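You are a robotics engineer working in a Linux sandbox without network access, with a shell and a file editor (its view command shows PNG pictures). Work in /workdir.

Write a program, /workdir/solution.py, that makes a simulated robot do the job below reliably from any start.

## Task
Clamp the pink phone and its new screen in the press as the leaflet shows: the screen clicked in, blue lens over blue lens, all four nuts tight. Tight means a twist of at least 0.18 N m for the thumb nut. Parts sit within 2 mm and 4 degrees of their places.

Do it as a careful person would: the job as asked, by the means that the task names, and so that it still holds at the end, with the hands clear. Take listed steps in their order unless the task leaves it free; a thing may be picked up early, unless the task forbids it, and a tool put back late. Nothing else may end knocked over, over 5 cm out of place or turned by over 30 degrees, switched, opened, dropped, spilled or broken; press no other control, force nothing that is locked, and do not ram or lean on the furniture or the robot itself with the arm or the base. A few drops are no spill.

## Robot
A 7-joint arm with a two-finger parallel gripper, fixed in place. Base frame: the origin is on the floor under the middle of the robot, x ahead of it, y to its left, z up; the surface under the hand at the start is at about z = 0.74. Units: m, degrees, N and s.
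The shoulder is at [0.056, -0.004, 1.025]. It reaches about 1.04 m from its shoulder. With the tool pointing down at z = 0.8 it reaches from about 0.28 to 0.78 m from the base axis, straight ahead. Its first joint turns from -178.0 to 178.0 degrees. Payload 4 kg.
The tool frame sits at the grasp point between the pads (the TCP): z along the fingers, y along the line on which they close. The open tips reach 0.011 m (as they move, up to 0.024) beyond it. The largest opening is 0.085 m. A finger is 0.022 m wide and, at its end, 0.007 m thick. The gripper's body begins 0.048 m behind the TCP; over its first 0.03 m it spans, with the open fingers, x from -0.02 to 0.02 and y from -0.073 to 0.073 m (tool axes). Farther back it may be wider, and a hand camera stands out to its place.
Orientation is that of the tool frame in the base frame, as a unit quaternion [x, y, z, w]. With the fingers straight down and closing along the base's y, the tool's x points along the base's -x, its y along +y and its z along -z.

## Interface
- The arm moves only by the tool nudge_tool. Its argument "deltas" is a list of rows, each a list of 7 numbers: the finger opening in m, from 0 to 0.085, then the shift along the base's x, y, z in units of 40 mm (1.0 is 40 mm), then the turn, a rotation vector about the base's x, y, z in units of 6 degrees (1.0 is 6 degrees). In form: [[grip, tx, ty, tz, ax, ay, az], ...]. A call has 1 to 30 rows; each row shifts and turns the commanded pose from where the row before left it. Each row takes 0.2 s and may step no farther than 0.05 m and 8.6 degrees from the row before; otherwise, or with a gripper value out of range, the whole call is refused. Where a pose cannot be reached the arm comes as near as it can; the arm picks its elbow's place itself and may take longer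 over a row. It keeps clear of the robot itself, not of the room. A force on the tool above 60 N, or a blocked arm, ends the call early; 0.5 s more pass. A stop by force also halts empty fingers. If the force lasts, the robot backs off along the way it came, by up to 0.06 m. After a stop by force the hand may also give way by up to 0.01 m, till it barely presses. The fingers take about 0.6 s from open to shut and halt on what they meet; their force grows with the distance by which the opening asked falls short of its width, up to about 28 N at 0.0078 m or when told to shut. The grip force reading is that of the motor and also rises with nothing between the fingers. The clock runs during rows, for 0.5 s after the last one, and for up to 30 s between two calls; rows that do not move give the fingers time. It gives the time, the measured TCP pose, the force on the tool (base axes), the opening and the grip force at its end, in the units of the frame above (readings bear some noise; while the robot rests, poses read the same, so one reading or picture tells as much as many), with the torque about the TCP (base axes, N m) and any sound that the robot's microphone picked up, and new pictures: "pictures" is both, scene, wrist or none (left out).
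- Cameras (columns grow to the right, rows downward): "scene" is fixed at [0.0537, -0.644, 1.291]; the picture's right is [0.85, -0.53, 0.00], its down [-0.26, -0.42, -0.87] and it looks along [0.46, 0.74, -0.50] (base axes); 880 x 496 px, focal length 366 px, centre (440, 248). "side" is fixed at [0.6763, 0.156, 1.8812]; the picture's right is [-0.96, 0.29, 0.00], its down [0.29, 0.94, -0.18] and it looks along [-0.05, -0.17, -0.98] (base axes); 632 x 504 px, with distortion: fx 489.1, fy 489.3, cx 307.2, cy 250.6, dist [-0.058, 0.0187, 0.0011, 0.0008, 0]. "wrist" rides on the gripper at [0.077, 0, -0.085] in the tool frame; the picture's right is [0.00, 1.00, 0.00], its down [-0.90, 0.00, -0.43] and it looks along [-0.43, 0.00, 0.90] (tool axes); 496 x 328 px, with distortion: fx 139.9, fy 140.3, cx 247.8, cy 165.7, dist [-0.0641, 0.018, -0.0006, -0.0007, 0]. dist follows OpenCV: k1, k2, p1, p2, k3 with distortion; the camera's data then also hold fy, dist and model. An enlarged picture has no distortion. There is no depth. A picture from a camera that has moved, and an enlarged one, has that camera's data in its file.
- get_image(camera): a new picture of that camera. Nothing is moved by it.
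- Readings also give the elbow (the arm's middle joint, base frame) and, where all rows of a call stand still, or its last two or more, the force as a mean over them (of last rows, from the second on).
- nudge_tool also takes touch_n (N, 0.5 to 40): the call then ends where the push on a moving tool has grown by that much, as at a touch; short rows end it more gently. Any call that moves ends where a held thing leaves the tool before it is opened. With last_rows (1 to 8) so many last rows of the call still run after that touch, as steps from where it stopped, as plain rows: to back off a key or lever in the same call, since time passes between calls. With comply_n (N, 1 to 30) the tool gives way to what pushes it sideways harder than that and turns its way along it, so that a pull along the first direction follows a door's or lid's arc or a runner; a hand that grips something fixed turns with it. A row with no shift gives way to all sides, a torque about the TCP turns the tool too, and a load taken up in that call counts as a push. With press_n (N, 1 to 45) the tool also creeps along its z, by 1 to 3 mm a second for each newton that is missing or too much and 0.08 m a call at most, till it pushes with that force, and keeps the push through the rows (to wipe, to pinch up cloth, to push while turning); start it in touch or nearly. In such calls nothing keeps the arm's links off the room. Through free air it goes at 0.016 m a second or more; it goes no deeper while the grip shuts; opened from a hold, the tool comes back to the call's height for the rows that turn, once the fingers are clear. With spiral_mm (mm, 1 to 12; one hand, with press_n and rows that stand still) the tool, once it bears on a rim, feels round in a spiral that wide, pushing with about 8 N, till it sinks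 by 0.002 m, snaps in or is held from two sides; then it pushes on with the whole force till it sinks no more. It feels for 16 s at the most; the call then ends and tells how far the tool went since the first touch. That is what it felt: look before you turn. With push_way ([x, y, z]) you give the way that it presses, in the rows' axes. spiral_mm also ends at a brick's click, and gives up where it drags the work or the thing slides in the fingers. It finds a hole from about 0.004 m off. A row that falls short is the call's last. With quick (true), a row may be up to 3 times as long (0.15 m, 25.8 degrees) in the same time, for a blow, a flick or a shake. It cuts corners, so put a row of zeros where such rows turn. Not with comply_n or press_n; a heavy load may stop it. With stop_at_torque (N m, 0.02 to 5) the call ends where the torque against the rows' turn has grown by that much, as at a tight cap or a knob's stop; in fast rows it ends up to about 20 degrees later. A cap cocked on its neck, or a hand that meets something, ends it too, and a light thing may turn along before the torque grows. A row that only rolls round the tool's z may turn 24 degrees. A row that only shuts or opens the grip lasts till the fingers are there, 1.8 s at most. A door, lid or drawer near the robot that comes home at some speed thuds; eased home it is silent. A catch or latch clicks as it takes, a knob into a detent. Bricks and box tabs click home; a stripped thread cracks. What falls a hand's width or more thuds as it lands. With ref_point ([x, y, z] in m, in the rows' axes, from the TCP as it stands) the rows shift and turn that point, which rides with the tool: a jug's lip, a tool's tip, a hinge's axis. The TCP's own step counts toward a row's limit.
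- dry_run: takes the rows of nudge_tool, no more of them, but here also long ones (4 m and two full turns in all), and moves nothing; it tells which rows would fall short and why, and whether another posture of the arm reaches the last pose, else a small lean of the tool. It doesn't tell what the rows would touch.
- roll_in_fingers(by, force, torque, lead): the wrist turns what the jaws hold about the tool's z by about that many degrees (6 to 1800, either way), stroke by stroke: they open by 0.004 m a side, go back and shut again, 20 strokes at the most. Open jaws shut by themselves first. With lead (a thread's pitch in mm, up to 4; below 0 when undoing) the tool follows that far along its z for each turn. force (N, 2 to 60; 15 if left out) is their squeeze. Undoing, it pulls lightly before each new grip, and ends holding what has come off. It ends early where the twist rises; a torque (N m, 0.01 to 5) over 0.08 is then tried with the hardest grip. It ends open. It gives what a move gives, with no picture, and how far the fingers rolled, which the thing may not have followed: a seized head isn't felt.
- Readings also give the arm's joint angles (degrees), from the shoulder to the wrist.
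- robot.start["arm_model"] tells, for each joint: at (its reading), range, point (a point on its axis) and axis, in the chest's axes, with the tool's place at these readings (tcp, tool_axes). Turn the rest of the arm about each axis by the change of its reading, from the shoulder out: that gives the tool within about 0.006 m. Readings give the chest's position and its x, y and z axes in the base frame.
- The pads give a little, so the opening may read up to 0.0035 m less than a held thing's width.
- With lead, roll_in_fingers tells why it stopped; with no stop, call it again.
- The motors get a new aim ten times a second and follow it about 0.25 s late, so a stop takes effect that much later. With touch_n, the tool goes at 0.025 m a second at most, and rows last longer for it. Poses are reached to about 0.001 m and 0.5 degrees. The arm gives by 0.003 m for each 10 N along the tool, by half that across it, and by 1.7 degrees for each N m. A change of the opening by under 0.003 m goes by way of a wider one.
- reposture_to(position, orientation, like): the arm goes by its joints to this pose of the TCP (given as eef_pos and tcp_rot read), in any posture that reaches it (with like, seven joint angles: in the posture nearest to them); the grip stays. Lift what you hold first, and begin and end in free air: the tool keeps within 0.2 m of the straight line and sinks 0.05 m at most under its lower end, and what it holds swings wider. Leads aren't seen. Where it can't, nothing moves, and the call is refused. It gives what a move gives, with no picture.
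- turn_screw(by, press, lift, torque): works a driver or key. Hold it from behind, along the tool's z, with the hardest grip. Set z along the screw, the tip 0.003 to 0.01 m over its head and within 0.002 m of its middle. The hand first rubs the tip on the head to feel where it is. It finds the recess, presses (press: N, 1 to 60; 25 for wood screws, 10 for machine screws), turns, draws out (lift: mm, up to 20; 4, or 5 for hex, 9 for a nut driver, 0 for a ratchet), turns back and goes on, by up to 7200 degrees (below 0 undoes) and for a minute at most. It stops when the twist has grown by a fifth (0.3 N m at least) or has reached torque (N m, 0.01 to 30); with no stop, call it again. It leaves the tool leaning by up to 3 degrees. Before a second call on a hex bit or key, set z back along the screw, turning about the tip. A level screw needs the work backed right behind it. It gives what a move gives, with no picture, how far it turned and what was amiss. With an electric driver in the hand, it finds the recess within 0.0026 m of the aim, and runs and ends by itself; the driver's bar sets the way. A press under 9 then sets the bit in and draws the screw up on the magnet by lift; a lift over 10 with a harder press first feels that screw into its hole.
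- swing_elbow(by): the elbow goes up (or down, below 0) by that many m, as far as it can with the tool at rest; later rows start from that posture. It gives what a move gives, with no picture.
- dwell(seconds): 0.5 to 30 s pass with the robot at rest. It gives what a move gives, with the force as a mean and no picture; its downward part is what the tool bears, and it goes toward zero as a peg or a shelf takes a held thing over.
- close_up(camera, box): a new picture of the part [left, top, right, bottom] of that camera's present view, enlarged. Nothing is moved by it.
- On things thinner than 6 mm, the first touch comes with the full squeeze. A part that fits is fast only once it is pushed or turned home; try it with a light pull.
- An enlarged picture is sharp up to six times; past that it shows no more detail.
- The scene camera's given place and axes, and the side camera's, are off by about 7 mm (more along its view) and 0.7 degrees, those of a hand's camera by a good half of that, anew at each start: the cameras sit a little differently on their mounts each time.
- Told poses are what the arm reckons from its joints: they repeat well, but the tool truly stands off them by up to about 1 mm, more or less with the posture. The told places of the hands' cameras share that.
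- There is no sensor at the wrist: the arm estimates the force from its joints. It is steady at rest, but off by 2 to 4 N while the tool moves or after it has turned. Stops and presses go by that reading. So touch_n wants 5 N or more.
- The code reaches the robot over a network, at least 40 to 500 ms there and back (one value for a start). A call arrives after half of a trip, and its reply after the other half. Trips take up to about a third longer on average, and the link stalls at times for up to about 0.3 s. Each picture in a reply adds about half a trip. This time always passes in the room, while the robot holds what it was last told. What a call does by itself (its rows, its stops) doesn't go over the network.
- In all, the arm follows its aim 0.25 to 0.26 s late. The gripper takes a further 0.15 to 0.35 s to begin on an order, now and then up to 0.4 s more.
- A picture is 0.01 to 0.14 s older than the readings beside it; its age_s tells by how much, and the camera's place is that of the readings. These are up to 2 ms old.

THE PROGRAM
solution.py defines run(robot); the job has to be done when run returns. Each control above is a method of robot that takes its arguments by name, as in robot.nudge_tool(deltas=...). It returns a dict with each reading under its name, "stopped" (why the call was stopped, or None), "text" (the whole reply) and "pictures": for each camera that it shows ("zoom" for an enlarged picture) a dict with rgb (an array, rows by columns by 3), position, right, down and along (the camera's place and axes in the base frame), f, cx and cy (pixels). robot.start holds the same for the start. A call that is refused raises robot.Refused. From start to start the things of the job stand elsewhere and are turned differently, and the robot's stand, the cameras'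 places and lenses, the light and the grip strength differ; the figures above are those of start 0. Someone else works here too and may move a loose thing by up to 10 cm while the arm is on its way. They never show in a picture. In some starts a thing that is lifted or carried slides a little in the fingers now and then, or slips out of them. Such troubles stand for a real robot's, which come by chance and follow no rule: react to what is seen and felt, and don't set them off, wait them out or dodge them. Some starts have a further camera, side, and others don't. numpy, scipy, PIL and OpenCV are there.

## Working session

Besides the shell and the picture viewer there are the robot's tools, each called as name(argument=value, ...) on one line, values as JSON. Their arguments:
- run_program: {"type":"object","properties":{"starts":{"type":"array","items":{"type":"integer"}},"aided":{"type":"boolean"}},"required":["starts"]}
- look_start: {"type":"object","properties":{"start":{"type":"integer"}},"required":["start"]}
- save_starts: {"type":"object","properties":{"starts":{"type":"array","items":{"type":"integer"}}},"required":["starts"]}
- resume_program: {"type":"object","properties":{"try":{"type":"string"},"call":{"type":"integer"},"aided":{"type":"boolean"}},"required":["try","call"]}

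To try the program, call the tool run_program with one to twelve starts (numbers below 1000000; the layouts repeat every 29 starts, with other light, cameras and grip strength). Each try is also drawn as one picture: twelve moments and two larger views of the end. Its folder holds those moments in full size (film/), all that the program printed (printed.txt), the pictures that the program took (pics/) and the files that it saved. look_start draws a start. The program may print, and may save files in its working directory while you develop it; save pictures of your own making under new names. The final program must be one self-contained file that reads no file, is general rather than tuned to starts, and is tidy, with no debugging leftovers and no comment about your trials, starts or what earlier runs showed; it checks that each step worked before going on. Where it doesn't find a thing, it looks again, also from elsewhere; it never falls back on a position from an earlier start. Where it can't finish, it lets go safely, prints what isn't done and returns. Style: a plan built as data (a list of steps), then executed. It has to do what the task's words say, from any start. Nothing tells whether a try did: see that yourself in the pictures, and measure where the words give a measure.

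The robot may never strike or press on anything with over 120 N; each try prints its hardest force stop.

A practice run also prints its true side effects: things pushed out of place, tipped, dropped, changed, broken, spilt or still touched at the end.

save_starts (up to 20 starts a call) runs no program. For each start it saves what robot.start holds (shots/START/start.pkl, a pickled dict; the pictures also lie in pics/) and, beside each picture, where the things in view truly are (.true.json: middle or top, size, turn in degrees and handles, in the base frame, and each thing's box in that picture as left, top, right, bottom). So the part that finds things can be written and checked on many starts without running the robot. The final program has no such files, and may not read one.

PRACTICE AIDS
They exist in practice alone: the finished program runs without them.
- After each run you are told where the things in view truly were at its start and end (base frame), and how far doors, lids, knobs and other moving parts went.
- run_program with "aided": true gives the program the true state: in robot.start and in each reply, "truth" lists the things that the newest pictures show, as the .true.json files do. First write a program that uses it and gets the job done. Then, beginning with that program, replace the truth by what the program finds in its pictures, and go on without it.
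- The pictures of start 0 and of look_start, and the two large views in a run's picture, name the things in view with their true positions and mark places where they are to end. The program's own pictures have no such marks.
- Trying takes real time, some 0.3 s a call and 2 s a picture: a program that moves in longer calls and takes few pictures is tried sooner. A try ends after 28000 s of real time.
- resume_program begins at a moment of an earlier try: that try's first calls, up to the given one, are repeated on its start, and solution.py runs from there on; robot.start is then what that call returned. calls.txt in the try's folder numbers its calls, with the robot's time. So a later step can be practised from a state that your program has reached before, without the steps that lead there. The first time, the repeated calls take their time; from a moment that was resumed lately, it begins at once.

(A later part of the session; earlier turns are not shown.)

run_program(starts=[2,3,7,8,10,12,13,14], aided=true)

```text
start 2: the program ran to its end; ended at 673 s after 468 calls; force stops 0; side effects: press board l is still touched; picture: runs/022_start2/film.png
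truly, at the start (base frame, m): end stop middle [0.386, -0.019, 0.752], turned 19.0 degrees; end stop middle [0.767, 0.48, 0.752], turned 119.0 degrees; silicone bed middle [0.475, 0.424, 0.754], turned -90.0 degrees; pink phone body middle [0.563, 0.423, 0.755], turned -90.0 degrees; pressing pad middle [0.548, -0.087, 0.754], turned -95.0 degrees; pressure plate middle [0.636, -0.095, 0.755], turned -95.0 degrees; cross bar middle [0.701, -0.101, 0.756], turned -95.0 degrees; cross bar middle [0.749, -0.105, 0.756], turned -95.0 degrees; white phone screen middle [0.651, 0.423, 0.752], turned -90.0 degrees; thumb nut middle [0.555, 0.206, 0.747], turned 125.0 degrees; thumb nut middle [0.405, 0.129, 0.747], turned 162.0 degrees; thumb nut middle [0.753, 0.141, 0.747], turned -50.0 degrees; thumb nut middle [0.461, 0.211, 0.747], turned 96.0 degrees; phone parts board middle [0.563, 0.423, 0.745], turned -90.0 degrees
truly, at the end (base frame, m): end stop middle [0.64, 0.099, 0.766], turned -91.0 degrees; end stop middle [0.64, 0.242, 0.766], turned 91.0 degrees; silicone bed middle [0.641, 0.171, 0.757], turned -90.0 degrees; pink phone body middle [0.641, 0.171, 0.764], turned -90.0 degrees; pressing pad middle [0.641, 0.17, 0.772], turned 90.0 degrees; pressure plate middle [0.64, 0.171, 0.78], turned 90.0 degrees; cross bar middle [0.701, -0.101, 0.756], turned -95.0 degrees; cross bar middle [0.749, -0.105, 0.756], turned -95.0 degrees; white phone screen middle [0.641, 0.171, 0.768], turned -90.0 degrees; thumb nut middle [0.555, 0.206, 0.747], turned 125.0 degrees; thumb nut middle [0.405, 0.129, 0.747], turned 162.0 degrees; thumb nut middle [0.753, 0.141, 0.747], turned -50.0 degrees; thumb nut middle [0.461, 0.211, 0.747], turned 96.0 degrees; phone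 parts board middle [0.564, 0.423, 0.745], turned -90.0 degrees
@293 lay on the plate: the pressure plate does not sit in its place
@323 lay on the plate: the pressure plate is not where it was seen
@353 lay on the plate: the pressure plate is not where it was seen
@383 lay on the plate: the pressure plate is not where it was seen
@417 lay on the plate: the pressure plate is not in the fingers
@468 lay on the plate: the pressure plate is not in the fingers
FAILED at 7
real 763s cpu 79s

start 3: the program ran to its end; ended at 1782 s after 791 calls; force stops 0; side effects: none; picture: runs/022_start3/film.png
truly, at the start (base frame, m): end stop middle [0.541, -0.467, 0.752], turned -5.0 degrees; end stop middle [0.904, 0.267, 0.752], turned 155.0 degrees; silicone bed middle [0.542, 0.193, 0.754], turned -91.0 degrees; pink phone body middle [0.63, 0.191, 0.755], turned -91.0 degrees; pressing pad middle [0.514, -0.279, 0.754], turned -92.0 degrees; pressure plate middle [0.602, -0.283, 0.755], turned -92.0 degrees; cross bar middle [0.668, -0.285, 0.756], turned -92.0 degrees; cross bar middle [0.716, -0.287, 0.756], turned -92.0 degrees; white phone screen middle [0.718, 0.189, 0.752], turned -91.0 degrees; thumb nut middle [0.461, -0.125, 0.747], turned -109.0 degrees; thumb nut middle [0.727, -0.148, 0.747], turned 108.0 degrees; thumb nut middle [0.446, 0.204, 0.747], turned -177.0 degrees; thumb nut middle [0.523, -0.068, 0.747], turned 131.0 degrees; phone parts board middle [0.63, 0.191, 0.745], turned -91.0 degrees
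truly, at the end (base frame, m): end stop middle [0.641, -0.101, 0.766], turned -91.0 degrees; end stop middle [0.64, 0.042, 0.766], turned 90.0 degrees; silicone bed middle [0.64, -0.03, 0.757], turned 90.0 degrees; pink phone body middle [0.64, -0.03, 0.764], turned -90.0 degrees; pressing pad middle [0.641, -0.029, 0.772], turned -90.0 degrees; pressure plate middle [0.641, -0.03, 0.78], turned -90.0 degrees; cross bar middle [0.641, -0.066, 0.789], turned 0.0 degrees; cross bar middle [0.64, 0.007, 0.789], turned 0.0 degrees; white phone screen middle [0.64, -0.03, 0.767], turned -90.0 degrees; thumb nut middle [0.687, -0.066, 0.8], turned -50.0 degrees; thumb nut middle [0.687, 0.006, 0.8], turned 123.0 degrees; thumb nut middle [0.593, 0.006, 0.801], turned 53.0 degrees; thumb nut middle [0.593, -0.066, 0.801], turned 109.0 degrees; phone parts board middle [0.63, 0.191, 0.745], turned -91.0 degrees; screen press leaflet middle [0.887, -0.048, 0.873], turned -90.0 degrees; press parts board middle [0.602, -0.283, 0.745], turned -92.0 degrees
DONE
real 834s cpu 38s
variant 3

start 7: the program ran to its end; ended at 730 s after 489 calls; force stops 0; side effects: none; picture: runs/022_start7/film.png
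truly, at the start (base frame, m): end stop middle [0.782, -0.198, 0.752], turned 178.0 degrees; end stop middle [0.713, 0.57, 0.752], turned 2.0 degrees; silicone bed middle [0.497, 0.405, 0.754], turned -93.0 degrees; pink phone body middle [0.585, 0.4, 0.755], turned -93.0 degrees; pressing pad middle [0.484, -0.085, 0.754], turned -91.0 degrees; pressure plate middle [0.572, -0.087, 0.755], turned -91.0 degrees; cross bar middle [0.638, -0.088, 0.756], turned -91.0 degrees; cross bar middle [0.686, -0.089, 0.756], turned -91.0 degrees; white phone screen middle [0.673, 0.396, 0.752], turned -93.0 degrees; thumb nut middle [0.396, 0.085, 0.747], turned -74.0 degrees; thumb nut middle [0.519, 0.169, 0.747], turned -49.0 degrees; thumb nut middle [0.743, 0.25, 0.747], turned -103.0 degrees; thumb nut middle [0.716, 0.039, 0.747], turned -142.0 degrees; press parts board middle [0.572, -0.087, 0.745], turned -91.0 degrees
truly, at the end (base frame, m): end stop middle [0.64, 0.099, 0.766], turned -90.0 degrees; end stop middle [0.64, 0.242, 0.766], turned 90.0 degrees; silicone bed middle [0.64, 0.171, 0.757], turned -90.0 degrees; pink phone body middle [0.641, 0.171, 0.764], turned -90.0 degrees; pressing pad middle [0.641, 0.17, 0.772], turned 90.0 degrees; pressure plate middle [0.64, 0.171, 0.78], turned 90.0 degrees; cross bar middle [0.629, -0.088, 0.756], turned -91.0 degrees; cross bar middle [0.677, -0.088, 0.756], turned -91.0 degrees; white phone screen middle [0.641, 0.171, 0.768], turned -90.0 degrees; thumb nut middle [0.396, 0.085, 0.747], turned -74.0 degrees; thumb nut middle [0.519, 0.169, 0.747], turned -49.0 degrees; thumb nut middle [0.743, 0.25, 0.747], turned -103.0 degrees; thumb nut middle [0.716, 0.039, 0.747], turned -142.0 degrees; phone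 parts board middle [0.585, 0.4, 0.745], turned -93.0 degrees; screen press leaflet middle [0.88, 0.168, 0.873], turned -91.0 degrees
@303 lay on the plate: the pressure plate does not sit in its place
@333 lay on the plate: the pressure plate is not where it was seen
@363 lay on the plate: the pressure plate is not where it was seen
@393 lay on the plate: the pressure plate is not where it was seen
@459 lay on the plate: the pressure plate is not in the fingers
@489 lay on the plate: the pressure plate is not where it was seen
FAILED at 7
real 841s cpu 79s

start 8: the program ran to its end; ended at 986 s after 610 calls; force stops 0; side effects: none; picture: runs/022_start8/film.png
truly, at the start (base frame, m): end stop middle [0.703, -0.26, 0.752], turned -44.0 degrees; end stop middle [0.655, 0.543, 0.752], turned -58.0 degrees; silicone bed middle [0.541, 0.382, 0.754], turned -83.0 degrees; pink phone body middle [0.628, 0.392, 0.755], turned -83.0 degrees; pressing pad middle [0.544, -0.063, 0.754], turned -97.0 degrees; pressure plate middle [0.631, -0.074, 0.755], turned -97.0 degrees; cross bar middle [0.697, -0.082, 0.756], turned -97.0 degrees; cross bar middle [0.744, -0.088, 0.756], turned -97.0 degrees; white phone screen middle [0.716, 0.403, 0.752], turned -83.0 degrees; thumb nut middle [0.451, 0.493, 0.747], turned 30.0 degrees; thumb nut middle [0.485, 0.164, 0.747], turned -34.0 degrees; thumb nut middle [0.417, 0.368, 0.747], turned 167.0 degrees; thumb nut middle [0.456, 0.047, 0.747], turned 106.0 degrees
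truly, at the end (base frame, m): end stop middle [0.64, 0.099, 0.766], turned -90.0 degrees; end stop middle [0.64, 0.242, 0.766], turned 90.0 degrees; silicone bed middle [0.641, 0.171, 0.757], turned -90.0 degrees; pink phone body middle [0.641, 0.171, 0.764], turned -90.0 degrees; pressing pad middle [0.64, 0.171, 0.772], turned 90.0 degrees; pressure plate middle [0.64, 0.17, 0.78], turned 90.0 degrees; cross bar middle [0.697, -0.082, 0.756], turned -97.0 degrees; cross bar middle [0.744, -0.088, 0.756], turned -97.0 degrees; white phone screen middle [0.641, 0.171, 0.768], turned -90.0 degrees; thumb nut middle [0.451, 0.493, 0.747], turned 30.0 degrees; thumb nut middle [0.485, 0.164, 0.747], turned -34.0 degrees; thumb nut middle [0.417, 0.368, 0.747], turned 167.0 degrees; thumb nut middle [0.456, 0.047, 0.747], turned 106.0 degrees; phone parts board middle [0.628, 0.392, 0.745], turned -83.0 degrees
@51 set the first end stop: the end stop is not in the fingers
@235 click in the screen: the screen is not in the fingers
@274 click in the screen: the screen is not in the fingers
@313 click in the screen: the screen is not in the fingers
@360 click in the screen: the arm stopped short (stopped in row 1: the held thing left the tool; the commanded pose is now the measured
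@387 click in the screen: the screen does not lie on the phone, lens over lens
@462 lay on the plate: the pressure plate is not where it was seen
@514 lay on the plate: the pressure plate does not sit in its place
@536 lay on the plate: the pressure plate cannot be reached
@558 lay on the plate: the pressure plate cannot be reached
@588 lay on the plate: the pressure plate is not where it was seen
@610 lay on the plate: the pressure plate cannot be reached
FAILED at 7
real 1086s cpu 176s

start 10: the program ran to its end; ended at 724 s after 458 calls; force stops 0; side effects: none; picture: runs/022_start10/film.png
truly, at the start (base frame, m): end stop middle [0.72, -0.244, 0.752], turned -80.0 degrees; end stop middle [0.747, 0.553, 0.752], turned 11.0 degrees; silicone bed middle [0.531, 0.393, 0.754], turned -88.0 degrees; pink phone body middle [0.619, 0.396, 0.755], turned -88.0 degrees; pressing pad middle [0.549, -0.071, 0.754], turned -91.0 degrees; pressure plate middle [0.637, -0.071, 0.755], turned -91.0 degrees; cross bar middle [0.703, -0.072, 0.756], turned -91.0 degrees; cross bar middle [0.751, -0.072, 0.756], turned -91.0 degrees; white phone screen middle [0.706, 0.399, 0.752], turned -88.0 degrees; thumb nut middle [0.446, 0.245, 0.747], turned -118.0 degrees; thumb nut middle [0.369, 0.333, 0.747], turned 10.0 degrees; thumb nut middle [0.438, -0.023, 0.747], turned 46.0 degrees; thumb nut middle [0.738, 0.055, 0.747], turned -75.0 degrees; phone parts board middle [0.619, 0.396, 0.745], turned -88.0 degrees
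truly, at the end (base frame, m): end stop middle [0.64, 0.099, 0.766], turned -90.0 degrees; end stop middle [0.64, 0.242, 0.766], turned 91.0 degrees; silicone bed middle [0.64, 0.17, 0.757], turned -90.0 degrees; pink phone body middle [0.641, 0.17, 0.764], turned -90.0 degrees; pressing pad middle [0.64, 0.17, 0.772], turned 90.0 degrees; pressure plate middle [0.64, 0.17, 0.78], turned 90.0 degrees; cross bar middle [0.703, -0.072, 0.756], turned -91.0 degrees; cross bar middle [0.751, -0.072, 0.756], turned -91.0 degrees; white phone screen middle [0.641, 0.17, 0.768], turned -90.0 degrees; thumb nut middle [0.446, 0.245, 0.747], turned -118.0 degrees; thumb nut middle [0.369, 0.333, 0.747], turned 10.0 degrees; thumb nut middle [0.438, -0.023, 0.747], turned 46.0 degrees; thumb nut middle [0.738, 0.055, 0.747], turned -75.0 degrees; phone parts board middle [0.619, 0.396, 0.745], turned -88.0 degrees; screen press leaflet middle [0.887, 0.149, 0.873], turned -90.0 degrees
@308 lay on the plate: the pressure plate does not sit in its place
@338 lay on the plate: the pressure plate is not where it was seen
@368 lay on the plate: the pressure plate is not where it was seen
@398 lay on the plate: the pressure plate is not where it was seen
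@428 lay on the plate: the pressure plate is not where it was seen
@458 lay on the plate: the pressure plate is not where it was seen
FAILED at 7
real 820s cpu 78s

start 12: the program ran to its end; ended at 1936 s after 755 calls; force stops 0; side effects: none; picture: runs/022_start12/film.png
truly, at the start (base frame, m): end stop middle [0.679, -0.309, 0.752], turned 73.0 degrees; end stop middle [0.548, 0.476, 0.752], turned 31.0 degrees; silicone bed middle [0.548, 0.319, 0.754], turned -90.0 degrees; pink phone body middle [0.636, 0.319, 0.755], turned -90.0 degrees; pressing pad middle [0.453, -0.108, 0.754], turned -107.0 degrees; pressure plate middle [0.537, -0.134, 0.755], turned -107.0 degrees; cross bar middle [0.6, -0.154, 0.756], turned -107.0 degrees; cross bar middle [0.645, -0.168, 0.756], turned -107.0 degrees; white phone screen middle [0.724, 0.319, 0.752], turned -90.0 degrees; thumb nut middle [0.379, 0.214, 0.747], turned -92.0 degrees; thumb nut middle [0.542, 0.089, 0.747], turned -113.0 degrees; thumb nut middle [0.749, -0.1, 0.747], turned 104.0 degrees; thumb nut middle [0.751, 0.193, 0.747], turned 105.0 degrees
truly, at the end (base frame, m): end stop middle [0.64, 0.142, 0.766], turned 90.0 degrees; end stop middle [0.64, -0.002, 0.766], turned -90.0 degrees; silicone bed middle [0.64, 0.071, 0.757], turned -90.0 degrees; pink phone body middle [0.64, 0.069, 0.764], turned -90.0 degrees; pressing pad middle [0.64, 0.071, 0.772], turned -90.0 degrees; pressure plate middle [0.64, 0.071, 0.78], turned -90.0 degrees; cross bar middle [0.64, 0.034, 0.789], turned 180.0 degrees; cross bar middle [0.64, 0.107, 0.789], turned -180.0 degrees; white phone screen middle [0.64, 0.069, 0.767], turned -90.0 degrees; thumb nut middle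 [0.687, 0.034, 0.8], turned -38.0 degrees; thumb nut middle [0.593, 0.106, 0.801], turned 126.0 degrees; thumb nut middle [0.593, 0.034, 0.801], turned -131.0 degrees; thumb nut middle [0.687, 0.106, 0.8], turned 123.0 degrees; press parts board middle [0.537, -0.134, 0.745], turned -107.0 degrees; screen press leaflet middle [0.889, 0.07, 0.873], turned -90.0 degrees; phone parts board middle [0.636, 0.319, 0.745], turned -90.0 degrees
DONE
real 930s cpu 38s
variant 1

start 13: the program ran to its end; ended at 862 s after 592 calls; force stops 0; side effects: none; picture: runs/022_start13/film.png
truly, at the start (base frame, m): end stop middle [0.74, -0.366, 0.752], turned 160.0 degrees; end stop middle [0.874, 0.45, 0.752], turned 15.0 degrees; silicone bed middle [0.462, 0.279, 0.754], turned -62.0 degrees; pink phone body middle [0.54, 0.32, 0.755], turned -62.0 degrees; pressing pad middle [0.542, -0.173, 0.754], turned -89.0 degrees; pressure plate middle [0.63, -0.172, 0.755], turned -89.0 degrees; cross bar middle [0.696, -0.171, 0.756], turned -89.0 degrees; cross bar middle [0.744, -0.17, 0.756], turned -89.0 degrees; white phone screen middle [0.618, 0.36, 0.752], turned -62.0 degrees; thumb nut middle [0.37, 0.038, 0.747], turned 121.0 degrees; thumb nut middle [0.741, 0.099, 0.747], turned 170.0 degrees; thumb nut middle [0.546, 0.019, 0.747], turned -167.0 degrees; thumb nut middle [0.742, 0.014, 0.747], turned -79.0 degrees; press parts board middle [0.63, -0.172, 0.745], turned -89.0 degrees
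truly, at the end (base frame, m): end stop middle [0.64, 0.142, 0.766], turned 90.0 degrees; end stop middle [0.641, -0.002, 0.766], turned -91.0 degrees; silicone bed middle [0.641, 0.071, 0.757], turned -90.0 degrees; pink phone body middle [0.641, 0.071, 0.764], turned -90.0 degrees; pressing pad middle [0.641, 0.07, 0.772], turned 90.0 degrees; pressure plate middle [0.641, 0.071, 0.78], turned 90.0 degrees; cross bar middle [0.696, -0.171, 0.756], turned -89.0 degrees; cross bar middle [0.744, -0.17, 0.756], turned -89.0 degrees; white phone screen middle [0.641, 0.071, 0.768], turned -90.0 degrees; thumb nut middle [0.37, 0.038, 0.747], turned 121.0 degrees; thumb nut middle [0.741, 0.099, 0.747], turned 170.0 degrees; thumb nut middle [0.546, 0.019, 0.747], turned -167.0 degrees; thumb nut middle [0.742, 0.014, 0.747], turned -79.0 degrees; press parts board middle [0.63, -0.172, 0.745], turned -89.0 degrees; screen press leaflet middle [0.889, 0.07, 0.873], turned -90.0 degrees
truly, parts that move: light switch rocker turns from -7 (shut) to 7 (open) degrees: 7 at the start, 7 to 7 on the way, 7 at the end
@49 set the first end stop: the end stop is not where it was seen
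@101 set the first end stop: the arm stopped short (stopped in row 12: the held thing left the tool; the commanded pose is now the meas
@189 set the second end stop: the end stop is not where it was seen
@383 lay on the plate: no pressure plate is to be seen
@426 lay on the plate: the pressure plate is not in the fingers
@478 lay on the plate: the pressure plate does not sit in its place
@520 lay on the plate: the pressure plate is not in the fingers
@550 lay on the plate: the pressure plate is not where it was seen
@592 lay on the plate: the pressure plate is not in the fingers
FAILED at 7
real 1027s cpu 160s

start 14: the program ran to its end; ended at 1709 s after 834 calls; force stops 0; side effects: none; picture: runs/022_start14/film.png
truly, at the start (base frame, m): end stop middle [0.617, -0.203, 0.752], turned -2.0 degrees; end stop middle [0.711, 0.571, 0.752], turned -67.0 degrees; silicone bed middle [0.475, 0.372, 0.754], turned -84.0 degrees; pink phone body middle [0.563, 0.381, 0.755], turned -84.0 degrees; pressing pad middle [0.456, -0.029, 0.754], turned -96.0 degrees; pressure plate middle [0.544, -0.039, 0.755], turned -96.0 degrees; cross bar middle [0.609, -0.047, 0.756], turned -96.0 degrees; cross bar middle [0.657, -0.052, 0.756], turned -96.0 degrees; white phone screen middle [0.65, 0.391, 0.752], turned -84.0 degrees; thumb nut middle [0.537, 0.54, 0.747], turned 156.0 degrees; thumb nut middle [0.415, 0.16, 0.747], turned 134.0 degrees; thumb nut middle [0.735, 0.189, 0.747], turned 11.0 degrees; thumb nut middle [0.728, 0.108, 0.747], turned 108.0 degrees; press parts board middle [0.544, -0.039, 0.745], turned -96.0 degrees
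truly, at the end (base frame, m): end stop middle [0.64, 0.099, 0.766], turned -90.0 degrees; end stop middle [0.64, 0.242, 0.766], turned 90.0 degrees; silicone bed middle [0.639, 0.17, 0.757], turned -90.0 degrees; pink phone body middle [0.639, 0.17, 0.764], turned -90.0 degrees; pressing pad middle [0.639, 0.17, 0.772], turned -90.0 degrees; pressure plate middle [0.64, 0.17, 0.78], turned -90.0 degrees; cross bar middle [0.64, 0.134, 0.789], turned -180.0 degrees; cross bar middle [0.639, 0.206, 0.789], turned -180.0 degrees; white phone screen middle [0.639, 0.17, 0.767], turned -90.0 degrees; thumb nut middle [0.687, 0.206, 0.801], turned -91.0 degrees; thumb nut middle [0.687, 0.134, 0.8], turned 137.0 degrees; thumb nut middle [0.593, 0.134, 0.802], turned 141.0 degrees; thumb nut middle [0.593, 0.206, 0.801], turned 49.0 degrees; press parts board middle [0.544, -0.039, 0.745], turned -96.0 degrees; screen press leaflet middle [0.878, 0.149, 0.873], turned -87.0 degrees
DONE
real 819s cpu 39s
variant 1
```

```bash
cd /workdir; for s in 3 12 14; do echo "### $s"; awk '/^== variant/{f=1} f' runs/022_start$s/trace.txt | grep "VISIT\|!!" | sed 's/the twist at the wrist rose to the torque asked for/TWIST/; s/   VISIT //' | cut -c1-130; grep TRUTH runs/022_start$s/trace.txt | sed -n '1p;$p' | cut -c1-600; done; grep -A1 -m1 TRUTH runs/022_start3/trace.txt | tail -1 | cut -c1-600
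```

```text
### 3
nut 0 by 720 tq 0.08: rolled 720.0 None h=3.3 heard snap
nut 0 by 720 tq 0.08: rolled 720.0 None h=1.1 heard 
nut 0 by 144 tq 0.08: rolled 144.0 None h=1.0 heard 
nut 1 by 720 tq 0.08: rolled 720.0 None h=3.1 heard 
nut 1 by 720 tq 0.08: rolled 720.0 None h=1.3 heard 
nut 1 by 216 tq 0.08: rolled 216.0 None h=0.6 heard 
nut 2 by 720 tq 0.08: rolled 720.0 None h=3.1 heard 
nut 2 by 720 tq 0.08: rolled 720.0 None h=1.1 heard 
nut 2 by 144 tq 0.08: rolled 144.0 None h=0.8 heard 
nut 3 by 720 tq 0.08: rolled 720.0 None h=3.2 heard 
nut 3 by 720 tq 0.08: rolled 720.0 None h=1.2 heard 
nut 3 by 180 tq 0.08: rolled 180.0 None h=0.8 heard 
nut 0 by 720 tq 0.3: rolled 510.0 it has come off its thread and is still held h=-0.4 heard 
nut 1 by 720 tq 0.3: rolled 260.0 it has come off its thread and is still held h=-0.1 heard 
nut 2 by 720 tq 0.3: rolled 222.0 it has come off its thread and is still held h=0.2 heard 
nut 3 by 720 tq 0.3: rolled 510.0 it has come off its thread and is still held h=-0.6 heard 
nut 0 by 90 tq 0.3: rolled 1.0 it has come off its thread and is still held h=-0.4 heard 
nut 1 by 90 tq 0.3: rolled 1.0 it has come off its thread and is still held h=-0.1 heard 
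nut 2 by 90 tq 0.3: rolled 11.0 it has come off its thread and is still held h=0.2 heard 
nut 3 by 90 tq 0.3: rolled 11.0 it has come off its thread and is still held h=-0.6 heard 
nut 0 by 90 tq 0.3: rolled 21.0 it has come off its thread and is still held h=-0.7 heard 
nut 1 by 90 tq 0.3: rolled 1.0 it has come off its thread and is still held h=-0.2 heard 
nut 2 by 90 tq 0.3: rolled 1.0 it has come off its thread and is still held h=0.1 heard 
nut 3 by 90 tq 0.3: rolled 11.0 it has come off its thread and is still held h=-0.4 heard 
   TRUTH body[0.2, 0.9, 9.5] y-90.0 t0 plate[0.2, 0.9, 25.5] y-90.0 t0 bar[35.2, 0.0, 34.5] y0.0 t0 bar[-36.8, -0.1, 34.5] y0.0 t0 screen[0.2, 0.9, 13.5] y-90.0 t0 nut[36.1, 47.0, 51.5] y-112.0 t0 nut[-35.9, 46.9, 51.5] y110.0 t0 nut[-35.7, -47.1, 51.5] y159.0 t0 nut[36.3, -47.0, 51.5] y135.0 t0
   TRUTH body[0.2, -0.1, 9.5] y-90.0 t0 plate[0.2, 0.9, 25.5] y-90.0 t0 bar[36.2, 1.0, 34.5] y0.0 t0 bar[-36.8, -0.1, 34.5] y0.0 t0 screen[0.2, -0.1, 12.5] y-90.0 t0 nut[36.1, 47.0, 45.5] y-50.0 t0 nut[-35.9, 46.9, 45.5] y123.0 t0 nut[-35.7, -47.1, 46.5] y53.0 t0 nut[36.3, -47.0, 46.5] y109.0 t0
### 12
nut 0 by 720 tq 0.08: rolled 720.0 None h=2.9 heard snap
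nut 0 by 720 tq 0.08: rolled 720.0 None h=1.1 heard 
nut 1 by 720 tq 0.08: rolled 720.0 None h=3.0 heard 
nut 1 by 720 tq 0.08: rolled 720.0 None h=1.0 heard 
nut 2 by 720 tq 0.08: rolled 720.0 None h=3.1 heard 
nut 2 by 720 tq 0.08: rolled 720.0 None h=1.2 heard 
nut 2 by 179 tq 0.08: rolled 179.0 None h=0.6 heard 
nut 3 by 720 tq 0.08: rolled 720.0 None h=3.1 heard 
nut 3 by 720 tq 0.08: rolled 720.0 None h=1.2 heard 
nut 3 by 179 tq 0.08: rolled 179.0 None h=0.6 heard 
nut 0 by 720 tq 0.08: rolled 643.0 it has come off its thread and is still held h=-0.7 heard 
nut 1 by 720 tq 0.08: rolled 453.0 it has come off its thread and is still held h=-0.3 heard 
nut 2 by 720 tq 0.08: rolled 11.0 it has come off its thread and is still held h=0.6 heard 
nut 3 by 720 tq 0.08: rolled 484.0 it has come off its thread and is still held h=-0.7 heard 
nut 0 by 90 tq 0.3: rolled 1.0 it has come off its thread and is still held h=-0.7 heard 
nut 1 by 90 tq 0.3: rolled 11.0 it has come off its thread and is still held h=-0.3 heard 
nut 2 by 90 tq 0.3: rolled 90.0 None h=0.3 heard 
nut 3 by 90 tq 0.3: rolled 1.0 it has come off its thread and is still held h=-0.7 heard 
nut 0 by 90 tq 0.3: rolled 2.0 it has come off its thread and is still held h=-0.6 heard 
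nut 1 by 90 tq 0.3: rolled 1.0 it has come off its thread and is still held h=-0.3 heard 
nut 2 by 90 tq 0.3: rolled 11.0 it has come off its thread and is still held h=0.3 heard 
nut 3 by 90 tq 0.3: rolled 1.0 it has come off its thread and is still held h=-0.7 heard 
   TRUTH body[-0.3, 0.9, 9.7] y-90.0 t0 plate[-1.3, 0.9, 25.7] y-90.0 t0 bar[35.7, 0.9, 34.7] y180.0 t0 bar[-36.3, 1.0, 34.7] y-180.0 t0 screen[-0.3, 0.9, 13.7] y-90.0 t0 nut[35.8, 46.9, 51.7] y-113.0 t0 nut[-36.4, -47.0, 51.7] y-135.0 t0 nut[35.6, -47.1, 51.7] y157.0 t0 nut[-36.2, 47.0, 51.7] y69.0 t0
   TRUTH body[0.7, -0.1, 9.7] y-90.0 t0 plate[-1.3, -0.1, 25.7] y-90.0 t0 bar[35.7, -0.1, 34.7] y180.0 t1 bar[-37.3, -0.0, 34.7] y-180.0 t0 screen[0.7, -0.1, 12.7] y-90.0 t0 nut[35.8, 46.9, 45.7] y-38.0 t0 nut[-36.4, -47.0, 46.7] y126.0 t0 nut[35.6, -47.1, 46.7] y-131.0 t0 nut[-36.2, 47.0, 45.7] y123.0 t0
### 14
nut 0 by 720 tq 0.08: rolled 720.0 None h=3.1 heard snappopsnap
nut 0 by 720 tq 0.08: rolled 720.0 None h=1.4 heard 
nut 0 by 251 tq 0.08: rolled 251.0 None h=0.4 heard 
nut 1 by 720 tq 0.08: rolled 2.0 TWIST h=5.2 heard 
nut 1 by 720 tq 0.08: rolled 9.0 TWIST h=5.1 heard 
nut 1 by 720 tq 0.08: rolled 720.0 None h=3.3 heard 
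nut 1 by 720 tq 0.08: rolled 720.0 None h=1.1 heard 
nut 2 by 720 tq 0.08: rolled 720.0 None h=3.3 heard 
nut 2 by 720 tq 0.08: rolled 720.0 None h=1.3 heard 
nut 2 by 215 tq 0.08: rolled 215.0 None h=0.5 heard 
nut 3 by 720 tq 0.08: rolled 720.0 None h=3.1 heard 
nut 3 by 720 tq 0.08: rolled 720.0 None h=1.0 heard 
nut 0 by 720 tq 0.08: rolled 420.0 it has come off its thread and is still held h=-0.8 heard 
nut 1 by 720 tq 0.08: rolled 430.0 it has come off its thread and is still held h=-0.1 heard 
nut 2 by 720 tq 0.08: rolled 11.0 it has come off its thread and is still held h=0.5 heard 
nut 3 by 720 tq 0.08: rolled 590.0 it has come off its thread and is still held h=-0.6 heard 
nut 0 by 90 tq 0.3: rolled 11.0 it has come off its thread and is still held h=-0.8 heard pop
nut 1 by 90 tq 0.3: rolled 11.0 it has come off its thread and is still held h=-0.1 heard 
nut 2 by 90 tq 0.3: rolled 1.0 it has come off its thread and is still held h=0.5 heard 
nut 3 by 90 tq 0.3: rolled 2.0 it has come off its thread and is still held h=-0.6 heard 
nut 0 by 90 tq 0.3: rolled 21.0 it has come off its thread and is still held h=-0.6 heard 
nut 1 by 90 tq 0.3: rolled 11.0 it has come off its thread and is still held h=-0.1 heard snap
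nut 2 by 90 tq 0.3: rolled 2.0 it has come off its thread and is still held h=0.4 heard popsnap
nut 3 by 90 tq 0.3: rolled 11.0 it has come off its thread and is still held h=-0.6 heard 
   TRUTH body[-0.3, -0.1, 9.8] y-90.0 t0 plate[-0.3, 0.9, 25.8] y-90.0 t0 bar[35.7, -0.2, 34.8] y180.0 t0 bar[-36.3, -0.1, 34.8] y-180.0 t0 screen[-0.3, -0.1, 13.8] y-90.0 t0 nut[-35.3, 46.9, 51.8] y142.0 t0 nut[36.7, 46.8, 51.8] y113.0 t0 nut[36.7, -47.2, 51.8] y23.0 t0 nut[-35.3, -47.1, 51.8] y143.0 t0
   TRUTH body[0.7, -1.1, 9.8] y-90.0 t0 plate[0.7, -0.1, 25.8] y-90.0 t0 bar[36.7, -0.2, 34.8] y-180.0 t1 bar[-35.3, -1.1, 34.8] y-180.0 t0 screen[0.7, -1.1, 12.8] y-90.0 t0 nut[-35.3, 46.9, 46.8] y-91.0 t0 nut[36.7, 46.8, 45.8] y137.0 t0 nut[36.7, -47.2, 47.8] y141.0 t0 nut[-35.3, -47.1, 46.8] y49.0 t0
[{'name': 'end stop', 'centre': [0.64, -0.102, 0.766], 'size': [0.034, 0.076, 0.024], 'yaw': -90.0, 'tilt': 0, 'foot_top_z': [0.754, 0.778]}, {'name': 'end stop', 'centre': [0.64, 0.042, 0.766], 'size': [0.034, 0.076, 0.024], 'yaw': 91.0, 'tilt': 0, 'foot_top_z': [0.754, 0.778]}, {'name': 'silicone bed', 'centre': [0.64, -0.03, 0.757], 'size': [0.136, 0.059, 0.006], 'yaw': 90.0, 'tilt': 0, 'foot_top_z': [0.754, 0.76]}, {'name': 'pink phone body', 'centre': [0.641, -0.03, 0.764], 'size': [0.136, 0.059, 0.008], 'yaw': -90.0, 'tilt': 0, 'foot_top_z': [0.76, 0.768]}, {'name': 'pressing pad', 'cent
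```

```bash
cd /workdir; awk '/^== variant/{f=1} f' runs/022_start12/trace.txt | grep -B1 -A1 "roll_" | grep -v "^--" | sed 's/it has come off its thread and is still held/OFF/' | cut -c1-200 | sed -n 28,66p; awk '/^== variant/{f=1} f' runs/022_start14/trace.txt | grep -B1 -A1 "roll_.*twist" | cut -c1-250; cat runs/022_start14/calls.txt | tail -3
```

```text
599 nudge delta=1 touch=10 t=1521.5 p=[0.6877,0.1058,0.8222] F=[0.3,0.3,-0.5] w=0.0389 j=[4,57,-14,57,13,67,53]  
600 roll_ by=179 lead=1.0 torqu=0.08 t=1531.3 p=[0.687,0.1063,0.8219] F=[0.3,2.5,-0.3] w=0.0389 j=[20,57,26,59,-23,68,-106]  {'fingers rolled': 179.0,'strokes': 2}
601 nudge delta=3 t=1533.0 p=[0.687,0.1063,0.8219] F=[0.4,2.6,-0.2] w=0.0389 j=[20,57,26,59,-23,68,-106]  
615 nudge delta=1 t=1562.2 p=[0.6867,0.0339,0.8221] F=[-2.1,-0.5,0.0] w=0.0389 j=[-2,56,-12,61,11,65,54]  
616 roll_ by=720 lead=1.0 torqu=0.08 t=1610.1 p=[0.6864,0.0341,0.8212] F=[-1.5,1.2,-0.5] w=0.0257 j=[7,54,9,62,-9,64,-38] OFF {'heard': 'pop','fingers rolled': 643.0,'strokes': 5}
617 nudge delta=3 t=1612.1 p=[0.6864,0.0341,0.8212] F=[-1.3,0.8,-0.9] w=0.0397 j=[7,54,9,62,-9,64,-38]  
625 nudge delta=1 touch=10 t=1625.8 p=[0.5933,0.1061,0.8219] F=[-0.3,0.1,-0.2] w=0.0397 j=[1,46,-18,83,16,53,48]  
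626 roll_ by=720 lead=1.0 torqu=0.08 t=1659.0 p=[0.5925,0.1061,0.8212] F=[-1.3,-0.1,-2.4] w=0.024 j=[15,45,6,83,-5,53,-29] OFF {'fingers rolled': 453.0,'strokes': 4}
627 nudge delta=3 t=1660.9 p=[0.5925,0.1061,0.8212] F=[-0.5,1.0,-2.6] w=0.0392 j=[15,45,6,83,-5,53,-29]  
635 nudge delta=1 touch=10 t=1674.3 p=[0.5931,0.0331,0.8217] F=[0.6,0.1,-0.8] w=0.0392 j=[-6,45,-15,85,14,51,50]  
636 roll_ by=720 lead=1.0 torqu=0.08 t=1678.2 p=[0.5925,0.0336,0.8221] F=[1.6,0.3,-0.1] w=0.0257 j=[-4,44,-12,86,11,51,40] OFF {'fingers rolled': 11.0,'strokes': 1}
637 nudge delta=3 t=1680.2 p=[0.5925,0.0336,0.8221] F=[1.1,0.5,-0.3] w=0.0397 j=[-4,44,-12,86,11,51,40]  
645 nudge delta=1 touch=10 t=1692.1 p=[0.6876,0.106,0.8217] F=[-0.2,-0.1,-0.5] w=0.0397 j=[3,58,-16,57,14,67,52]  
646 roll_ by=720 lead=1.0 torqu=0.08 t=1726.2 p=[0.6865,0.1063,0.821] F=[0.3,-3.2,-0.4] w=0.0259 j=[14,56,12,59,-11,66,-58] OFF {'fingers rolled': 484.0,'strokes': 4}
647 nudge delta=3 t=1728.3 p=[0.6865,0.1064,0.821] F=[-0.1,-3.8,0.3] w=0.0389 j=[14,56,12,59,-11,66,-58]  
656 nudge delta=1 t=1743.5 p=[0.6869,0.0335,0.8207] F=[0.7,-1.0,0.3] w=0.0389 j=[-3,56,-14,60,13,65,53]  
657 roll_ by=90 lead=1.0 torqu=0.3 t=1747.1 p=[0.6867,0.0337,0.821] F=[0.0,2.9,-1.8] w=0.0257 j=[-3,56,-14,60,12,65,52] OFF {'fingers rolled': 1.0,'strokes': 1}
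658 nudge delta=3 t=1749.1 p=[0.6867,0.0337,0.821] F=[-0.8,1.3,-2.5] w=0.0397 j=[-3,56,-14,60,12,65,52]  
666 nudge delta=1 touch=10 t=1761.0 p=[0.5937,0.1057,0.821] F=[-0.6,-0.2,0.0] w=0.0397 j=[2,46,-16,83,14,53,49]  
667 roll_ by=90 lead=1.0 torqu=0.3 t=1765.1 p=[0.5929,0.1061,0.8209] F=[0.1,1.7,-0.1] w=0.024 j=[4,46,-13,83,12,53,40] OFF {'fingers rolled': 11.0,'strokes': 1}
668 nudge delta=3 t=1767.1 p=[0.5929,0.1061,0.8209] F=[0.4,2.0,-0.1] w=0.0392 j=[4,46,-13,83,12,53,40]  
676 nudge delta=1 touch=10 t=1778.5 p=[0.5929,0.0335,0.8214] F=[-0.9,-0.8,-0.4] w=0.0392 j=[-5,45,-14,85,13,52,50]  
677 roll_ by=90 lead=1.0 torqu=0.3 t=1786.4 p=[0.5927,0.0341,0.8215] F=[0.6,-1.9,-1.2] w=0.0389 j=[9,44,9,86,-9,51,-23]  {'fingers rolled': 90.0,'strokes': 2}
678 nudge delta=3 t=1788.0 p=[0.5927,0.0341,0.8215] F=[0.8,-1.8,-1.1] w=0.0389 j=[9,44,9,86,-9,51,-23]  
686 nudge delta=1 touch=10 t=1801.7 p=[0.6867,0.1059,0.8197] F=[-0.1,-0.1,-0.1] w=0.0389 j=[4,57,-13,58,12,66,54]  
687 roll_ by=90 lead=1.0 torqu=0.3 t=1805.3 p=[0.6868,0.1058,0.8198] F=[0.3,0.8,-0.8] w=0.0251 j=[4,57,-13,58,12,66,52] OFF {'fingers rolled': 1.0,'strokes': 1}
688 nudge delta=3 t=1807.4 p=[0.6868,0.1058,0.8198] F=[1.3,-0.3,-0.8] w=0.0392 j=[4,57,-13,58,12,66,52]  
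696 nudge delta=1 touch=10 t=1819.1 p=[0.6873,0.0341,0.8201] F=[-0.6,0.1,-0.6] w=0.0389 j=[-2,56,-12,60,11,66,54]  
697 roll_ by=90 lead=1.0 torqu=0.3 t=1822.7 p=[0.6869,0.0345,0.8199] F=[-0.6,0.8,-0.8] w=0.0257 j=[-2,56,-11,60,11,65,52] OFF {'fingers rolled': 2.0,'strokes': 1}
698 nudge delta=3 t=1824.7 p=[0.6869,0.0345,0.82] F=[0.6,-0.4,0.2] w=0.0392 j=[-2,56,-11,60,11,65,52]  
711 nudge delta=1 touch=10 t=1849.1 p=[0.5933,0.1058,0.8203] F=[-0.6,0.4,0.0] w=0.0389 j=[3,46,-14,83,13,53,51]  
712 roll_ by=90 lead=1.0 torqu=0.3 t=1852.7 p=[0.5929,0.1059,0.8203] F=[-0.3,1.5,0.9] w=0.0257 j=[3,46,-14,83,12,53,50] OFF {'fingers rolled': 1.0,'strokes': 1}
713 nudge delta=3 t=1854.7 p=[0.5929,0.1059,0.8203] F=[0.2,1.5,0.9] w=0.0392 j=[3,46,-14,83,12,53,50]  
726 nudge delta=1 touch=10 t=1878.0 p=[0.5934,0.0336,0.8219] F=[-0.1,-0.3,-0.3] w=0.0389 j=[-4,45,-13,85,11,52,52]  
727 roll_ by=90 lead=1.0 torqu=0.3 t=1881.8 p=[0.5929,0.034,0.8218] F=[0.7,0.4,0.3] w=0.0259 j=[-2,44,-10,85,9,51,42] OFF {'fingers rolled': 11.0,'strokes': 1}
728 nudge delta=3 t=1883.9 p=[0.5929,0.0339,0.8218] F=[1.7,0.0,-0.8] w=0.0389 j=[-2,44,-10,85,9,51,42]  
741 nudge delta=1 touch=10 t=1907.3 p=[0.6875,0.1056,0.8205] F=[-0.6,-1.3,-0.1] w=0.0389 j=[4,57,-13,58,12,66,54]  
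742 roll_ by=90 lead=1.0 torqu=0.3 t=1910.9 p=[0.6865,0.1055,0.8202] F=[-1.6,-0.5,-1.2] w=0.0257 j=[4,57,-13,58,12,66,52] OFF {'fingers rolled': 1.0,'strokes': 1}
743 nudge delta=3 t=1912.9 p=[0.6866,0.1055,0.8202] F=[-0.5,-1.9,-1.0] w=0.0392 j=[4,57,-13,58,12,67,52]  
556 nudge delta=1 touch=10 t=875.2 p=[0.5931,0.2068,0.8276] F=[-0.2,0.3,-0.2] w=0.0387 j=[12,49,-18,75,16,58,49]  
557 roll_ by=720 lead=1.0 torqu=0.08 t=886.5 p=[0.5931,0.2068,0.8277] F=[0.0,-1.1,-0.7] w=0.0376 j=[12,49,-17,75,15,58,47] the twist at the wrist rose to the torque asked fo {'fingers rolled': 2.0,'strokes': 2}
558 nudge delta=3 t=888.3 p=[0.5931,0.2068,0.8277] F=[-0.2,-0.9,-0.6] w=0.0396 j=[12,49,-17,75,15,58,47]  
--
571 nudge delta=1 touch=10 t=905.5 p=[0.5934,0.207,0.8262] F=[-0.2,0.1,-0.2] w=0.0387 j=[12,49,-18,75,16,58,49]  
572 roll_ by=720 lead=1.0 torqu=0.08 t=917.2 p=[0.5933,0.2071,0.8253] F=[-0.6,0.8,0.2] w=0.0372 j=[13,49,-16,75,14,58,42] the twist at the wrist rose to the torque asked fo {'fingers rolled': 9.0,'strokes': 2}
573 nudge delta=3 t=919.1 p=[0.5933,0.2072,0.8252] F=[-0.8,0.7,0.4] w=0.0392 j=[13,49,-16,75,14,58,42]  
832 1708.5 s nudge_tool
833 1709.3 s nudge_tool
834 1709.4 s close_up
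```

```bash
cd /workdir; for s in 3 12 14; do echo "### $s"; grep -n "heard'\|come off" runs/022_start$s/trace.txt | sed 's/it has come off its thread and is still held/OFF/; s/ j=\[[^]]*\]//; s/ p=\[[^]]*\]//' | grep -v VISIT | cut -c1-170; done
```

```text
### 3
334:218 nudge delta=13 touch=6 t=360.3 F=[-1.1,-0.4,2.3] w=0.0253 row 13: TOUCH {'heard': 'snap'}
981:650 roll_ by=720 lead=1.0 torqu=0.3 t=1501.0 F=[0.2,-2.0,0.9] w=0.024 OFF {'heard': 'pop','fingers rolled': 510.0,'strokes': 4}
993:660 roll_ by=720 lead=1.0 torqu=0.3 t=1525.5 F=[1.7,-0.6,5.8] w=0.0253 OFF {'fingers rolled': 260.0,'strokes': 2}
1006:671 roll_ by=720 lead=1.0 torqu=0.3 t=1552.3 F=[0.0,-1.9,3.9] w=0.024 OFF {'fingers rolled': 222.0,'strokes': 2}
1019:682 roll_ by=720 lead=1.0 torqu=0.3 t=1605.0 F=[0.0,0.4,-0.3] w=0.0255 OFF {'fingers rolled': 510.0,'strokes': 4}
1032:693 roll_ by=90 lead=1.0 torqu=0.3 t=1623.7 F=[1.9,0.6,-0.8] w=0.0255 OFF {'fingers rolled': 1.0,'strokes': 1}
1044:703 roll_ by=90 lead=1.0 torqu=0.3 t=1638.6 F=[1.6,-1.4,0.7] w=0.026 OFF {'fingers rolled': 1.0,'strokes': 1}
1056:713 roll_ by=90 lead=1.0 torqu=0.3 t=1653.7 F=[2.1,1.2,-0.2] w=0.024 OFF {'fingers rolled': 11.0,'strokes': 1}
1068:723 roll_ by=90 lead=1.0 torqu=0.3 t=1668.9 F=[0.3,0.2,-1.1] w=0.026 OFF {'fingers rolled': 11.0,'strokes': 1}
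1080:733 roll_ by=90 lead=1.0 torqu=0.3 t=1684.3 F=[-0.2,1.3,-0.4] w=0.0255 OFF {'fingers rolled': 21.0,'strokes': 1}
1099:748 roll_ by=90 lead=1.0 torqu=0.3 t=1709.5 F=[-0.1,-1.2,0.4] w=0.0255 OFF {'fingers rolled': 1.0,'strokes': 1}
1118:763 roll_ by=90 lead=1.0 torqu=0.3 t=1734.6 F=[1.4,1.2,2.7] w=0.0253 OFF {'fingers rolled': 1.0,'strokes': 1}
1137:778 roll_ by=90 lead=1.0 torqu=0.3 t=1761.0 F=[-0.4,1.1,-1.7] w=0.0248 OFF {'fingers rolled': 11.0,'strokes': 1}
### 12
326:208 nudge delta=13 touch=6 t=410.5 F=[0.8,-3.5,1.7] w=0.0251 row 10: TOUCH {'heard': 'snap'}
938:616 roll_ by=720 lead=1.0 torqu=0.08 t=1610.1 F=[-1.5,1.2,-0.5] w=0.0257 OFF {'heard': 'pop','fingers rolled': 643.0,'strokes': 5}
950:626 roll_ by=720 lead=1.0 torqu=0.08 t=1659.0 F=[-1.3,-0.1,-2.4] w=0.024 OFF {'fingers rolled': 453.0,'strokes': 4}
962:636 roll_ by=720 lead=1.0 torqu=0.08 t=1678.2 F=[1.6,0.3,-0.1] w=0.0257 OFF {'fingers rolled': 11.0,'strokes': 1}
974:646 roll_ by=720 lead=1.0 torqu=0.08 t=1726.2 F=[0.3,-3.2,-0.4] w=0.0259 OFF {'fingers rolled': 484.0,'strokes': 4}
987:657 roll_ by=90 lead=1.0 torqu=0.3 t=1747.1 F=[0.0,2.9,-1.8] w=0.0257 OFF {'fingers rolled': 1.0,'strokes': 1}
999:667 roll_ by=90 lead=1.0 torqu=0.3 t=1765.1 F=[0.1,1.7,-0.1] w=0.024 OFF {'fingers rolled': 11.0,'strokes': 1}
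1023:687 roll_ by=90 lead=1.0 torqu=0.3 t=1805.3 F=[0.3,0.8,-0.8] w=0.0251 OFF {'fingers rolled': 1.0,'strokes': 1}
1035:697 roll_ by=90 lead=1.0 torqu=0.3 t=1822.7 F=[-0.6,0.8,-0.8] w=0.0257 OFF {'fingers rolled': 2.0,'strokes': 1}
1054:712 roll_ by=90 lead=1.0 torqu=0.3 t=1852.7 F=[-0.3,1.5,0.9] w=0.0257 OFF {'fingers rolled': 1.0,'strokes': 1}
1073:727 roll_ by=90 lead=1.0 torqu=0.3 t=1881.8 F=[0.7,0.4,0.3] w=0.0259 OFF {'fingers rolled': 11.0,'strokes': 1}
1092:742 roll_ by=90 lead=1.0 torqu=0.3 t=1910.9 F=[-1.6,-0.5,-1.2] w=0.0257 OFF {'fingers rolled': 1.0,'strokes': 1}
### 14
341:223 nudge delta=13 touch=6 t=326.5 F=[-0.5,-0.3,0.6] w=0.0249 row 13: TOUCH {'heard': 'snap'}
577:378 nudge delta=2 press=12 spira=3 t=524.6 F=[0.1,0.4,1.3] w=0.018 row 2: it sank and bears again,or is held from tw {'the tool went since the first touch': [0.0,0.00
579:379 nudge delta=3 t=526.4 F=[0.4,0.4,0.1] w=0.0293  {'heard': 'snap'}
1028:692 roll_ by=720 lead=1.0 torqu=0.08 t=1439.6 F=[0.1,-0.7,1.3] w=0.024 OFF {'heard': 'pop','fingers rolled': 420.0,'strokes': 3}
1041:703 roll_ by=720 lead=1.0 torqu=0.08 t=1478.7 F=[2.9,0.3,2.1] w=0.024 OFF {'fingers rolled': 430.0,'strokes': 3}
1054:714 roll_ by=720 lead=1.0 torqu=0.08 t=1498.5 F=[-1.5,0.6,-0.6] w=0.026 OFF {'fingers rolled': 11.0,'strokes': 1}
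1066:724 roll_ by=720 lead=1.0 torqu=0.08 t=1544.3 F=[0.1,1.2,1.4] w=0.024 OFF {'fingers rolled': 590.0,'strokes': 4}
1079:735 roll_ by=90 lead=1.0 torqu=0.3 t=1564.2 F=[-0.8,0.9,0.1] w=0.0255 OFF {'heard': 'snap','fingers rolled': 11.0,'strokes': 1}
1080:736 nudge delta=3 t=1565.8 F=[-1.2,0.8,-0.2] w=0.04  {'heard': 'pop'}
1091:745 roll_ by=90 lead=1.0 torqu=0.3 t=1577.8 F=[0.1,-0.6,1.0] w=0.026 OFF {'fingers rolled': 11.0,'strokes': 1}
1103:755 roll_ by=90 lead=1.0 torqu=0.3 t=1590.7 F=[-0.4,0.5,0.5] w=0.0253 OFF {'fingers rolled': 1.0,'strokes': 1}
1115:765 roll_ by=90 lead=1.0 torqu=0.3 t=1603.8 F=[0.7,-1.9,-0.1] w=0.024 OFF {'fingers rolled': 2.0,'strokes': 1}
1127:775 roll_ by=90 lead=1.0 torqu=0.3 t=1617.4 F=[-1.3,-0.4,-1.2] w=0.026 OFF {'fingers rolled': 21.0,'strokes': 1}
1146:790 roll_ by=90 lead=1.0 torqu=0.3 t=1641.8 F=[-0.2,0.3,-1.2] w=0.024 OFF {'fingers rolled': 11.0,'strokes': 1}
1154:797 nudge delta=4 t=1654.6 F=[0.0,0.2,-2.0] w=0.0  {'heard': 'snap'}
1165:805 roll_ by=90 lead=1.0 torqu=0.3 t=1665.1 F=[0.5,-0.6,-0.4] w=0.024 OFF {'fingers rolled': 2.0,'strokes': 1}
1166:806 nudge delta=3 t=1666.7 F=[0.0,-0.4,-1.1] w=0.0392  {'heard': 'pop'}
1173:812 nudge delta=4 t=1677.7 F=[1.4,-0.5,0.5] w=0.0  {'heard': 'snap'}
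1185:821 roll_ by=90 lead=1.0 torqu=0.3 t=1690.1 F=[1.0,-0.9,-1.7] w=0.024 OFF {'heard': 'pop','fingers rolled': 11.0,'strokes': 1}
```

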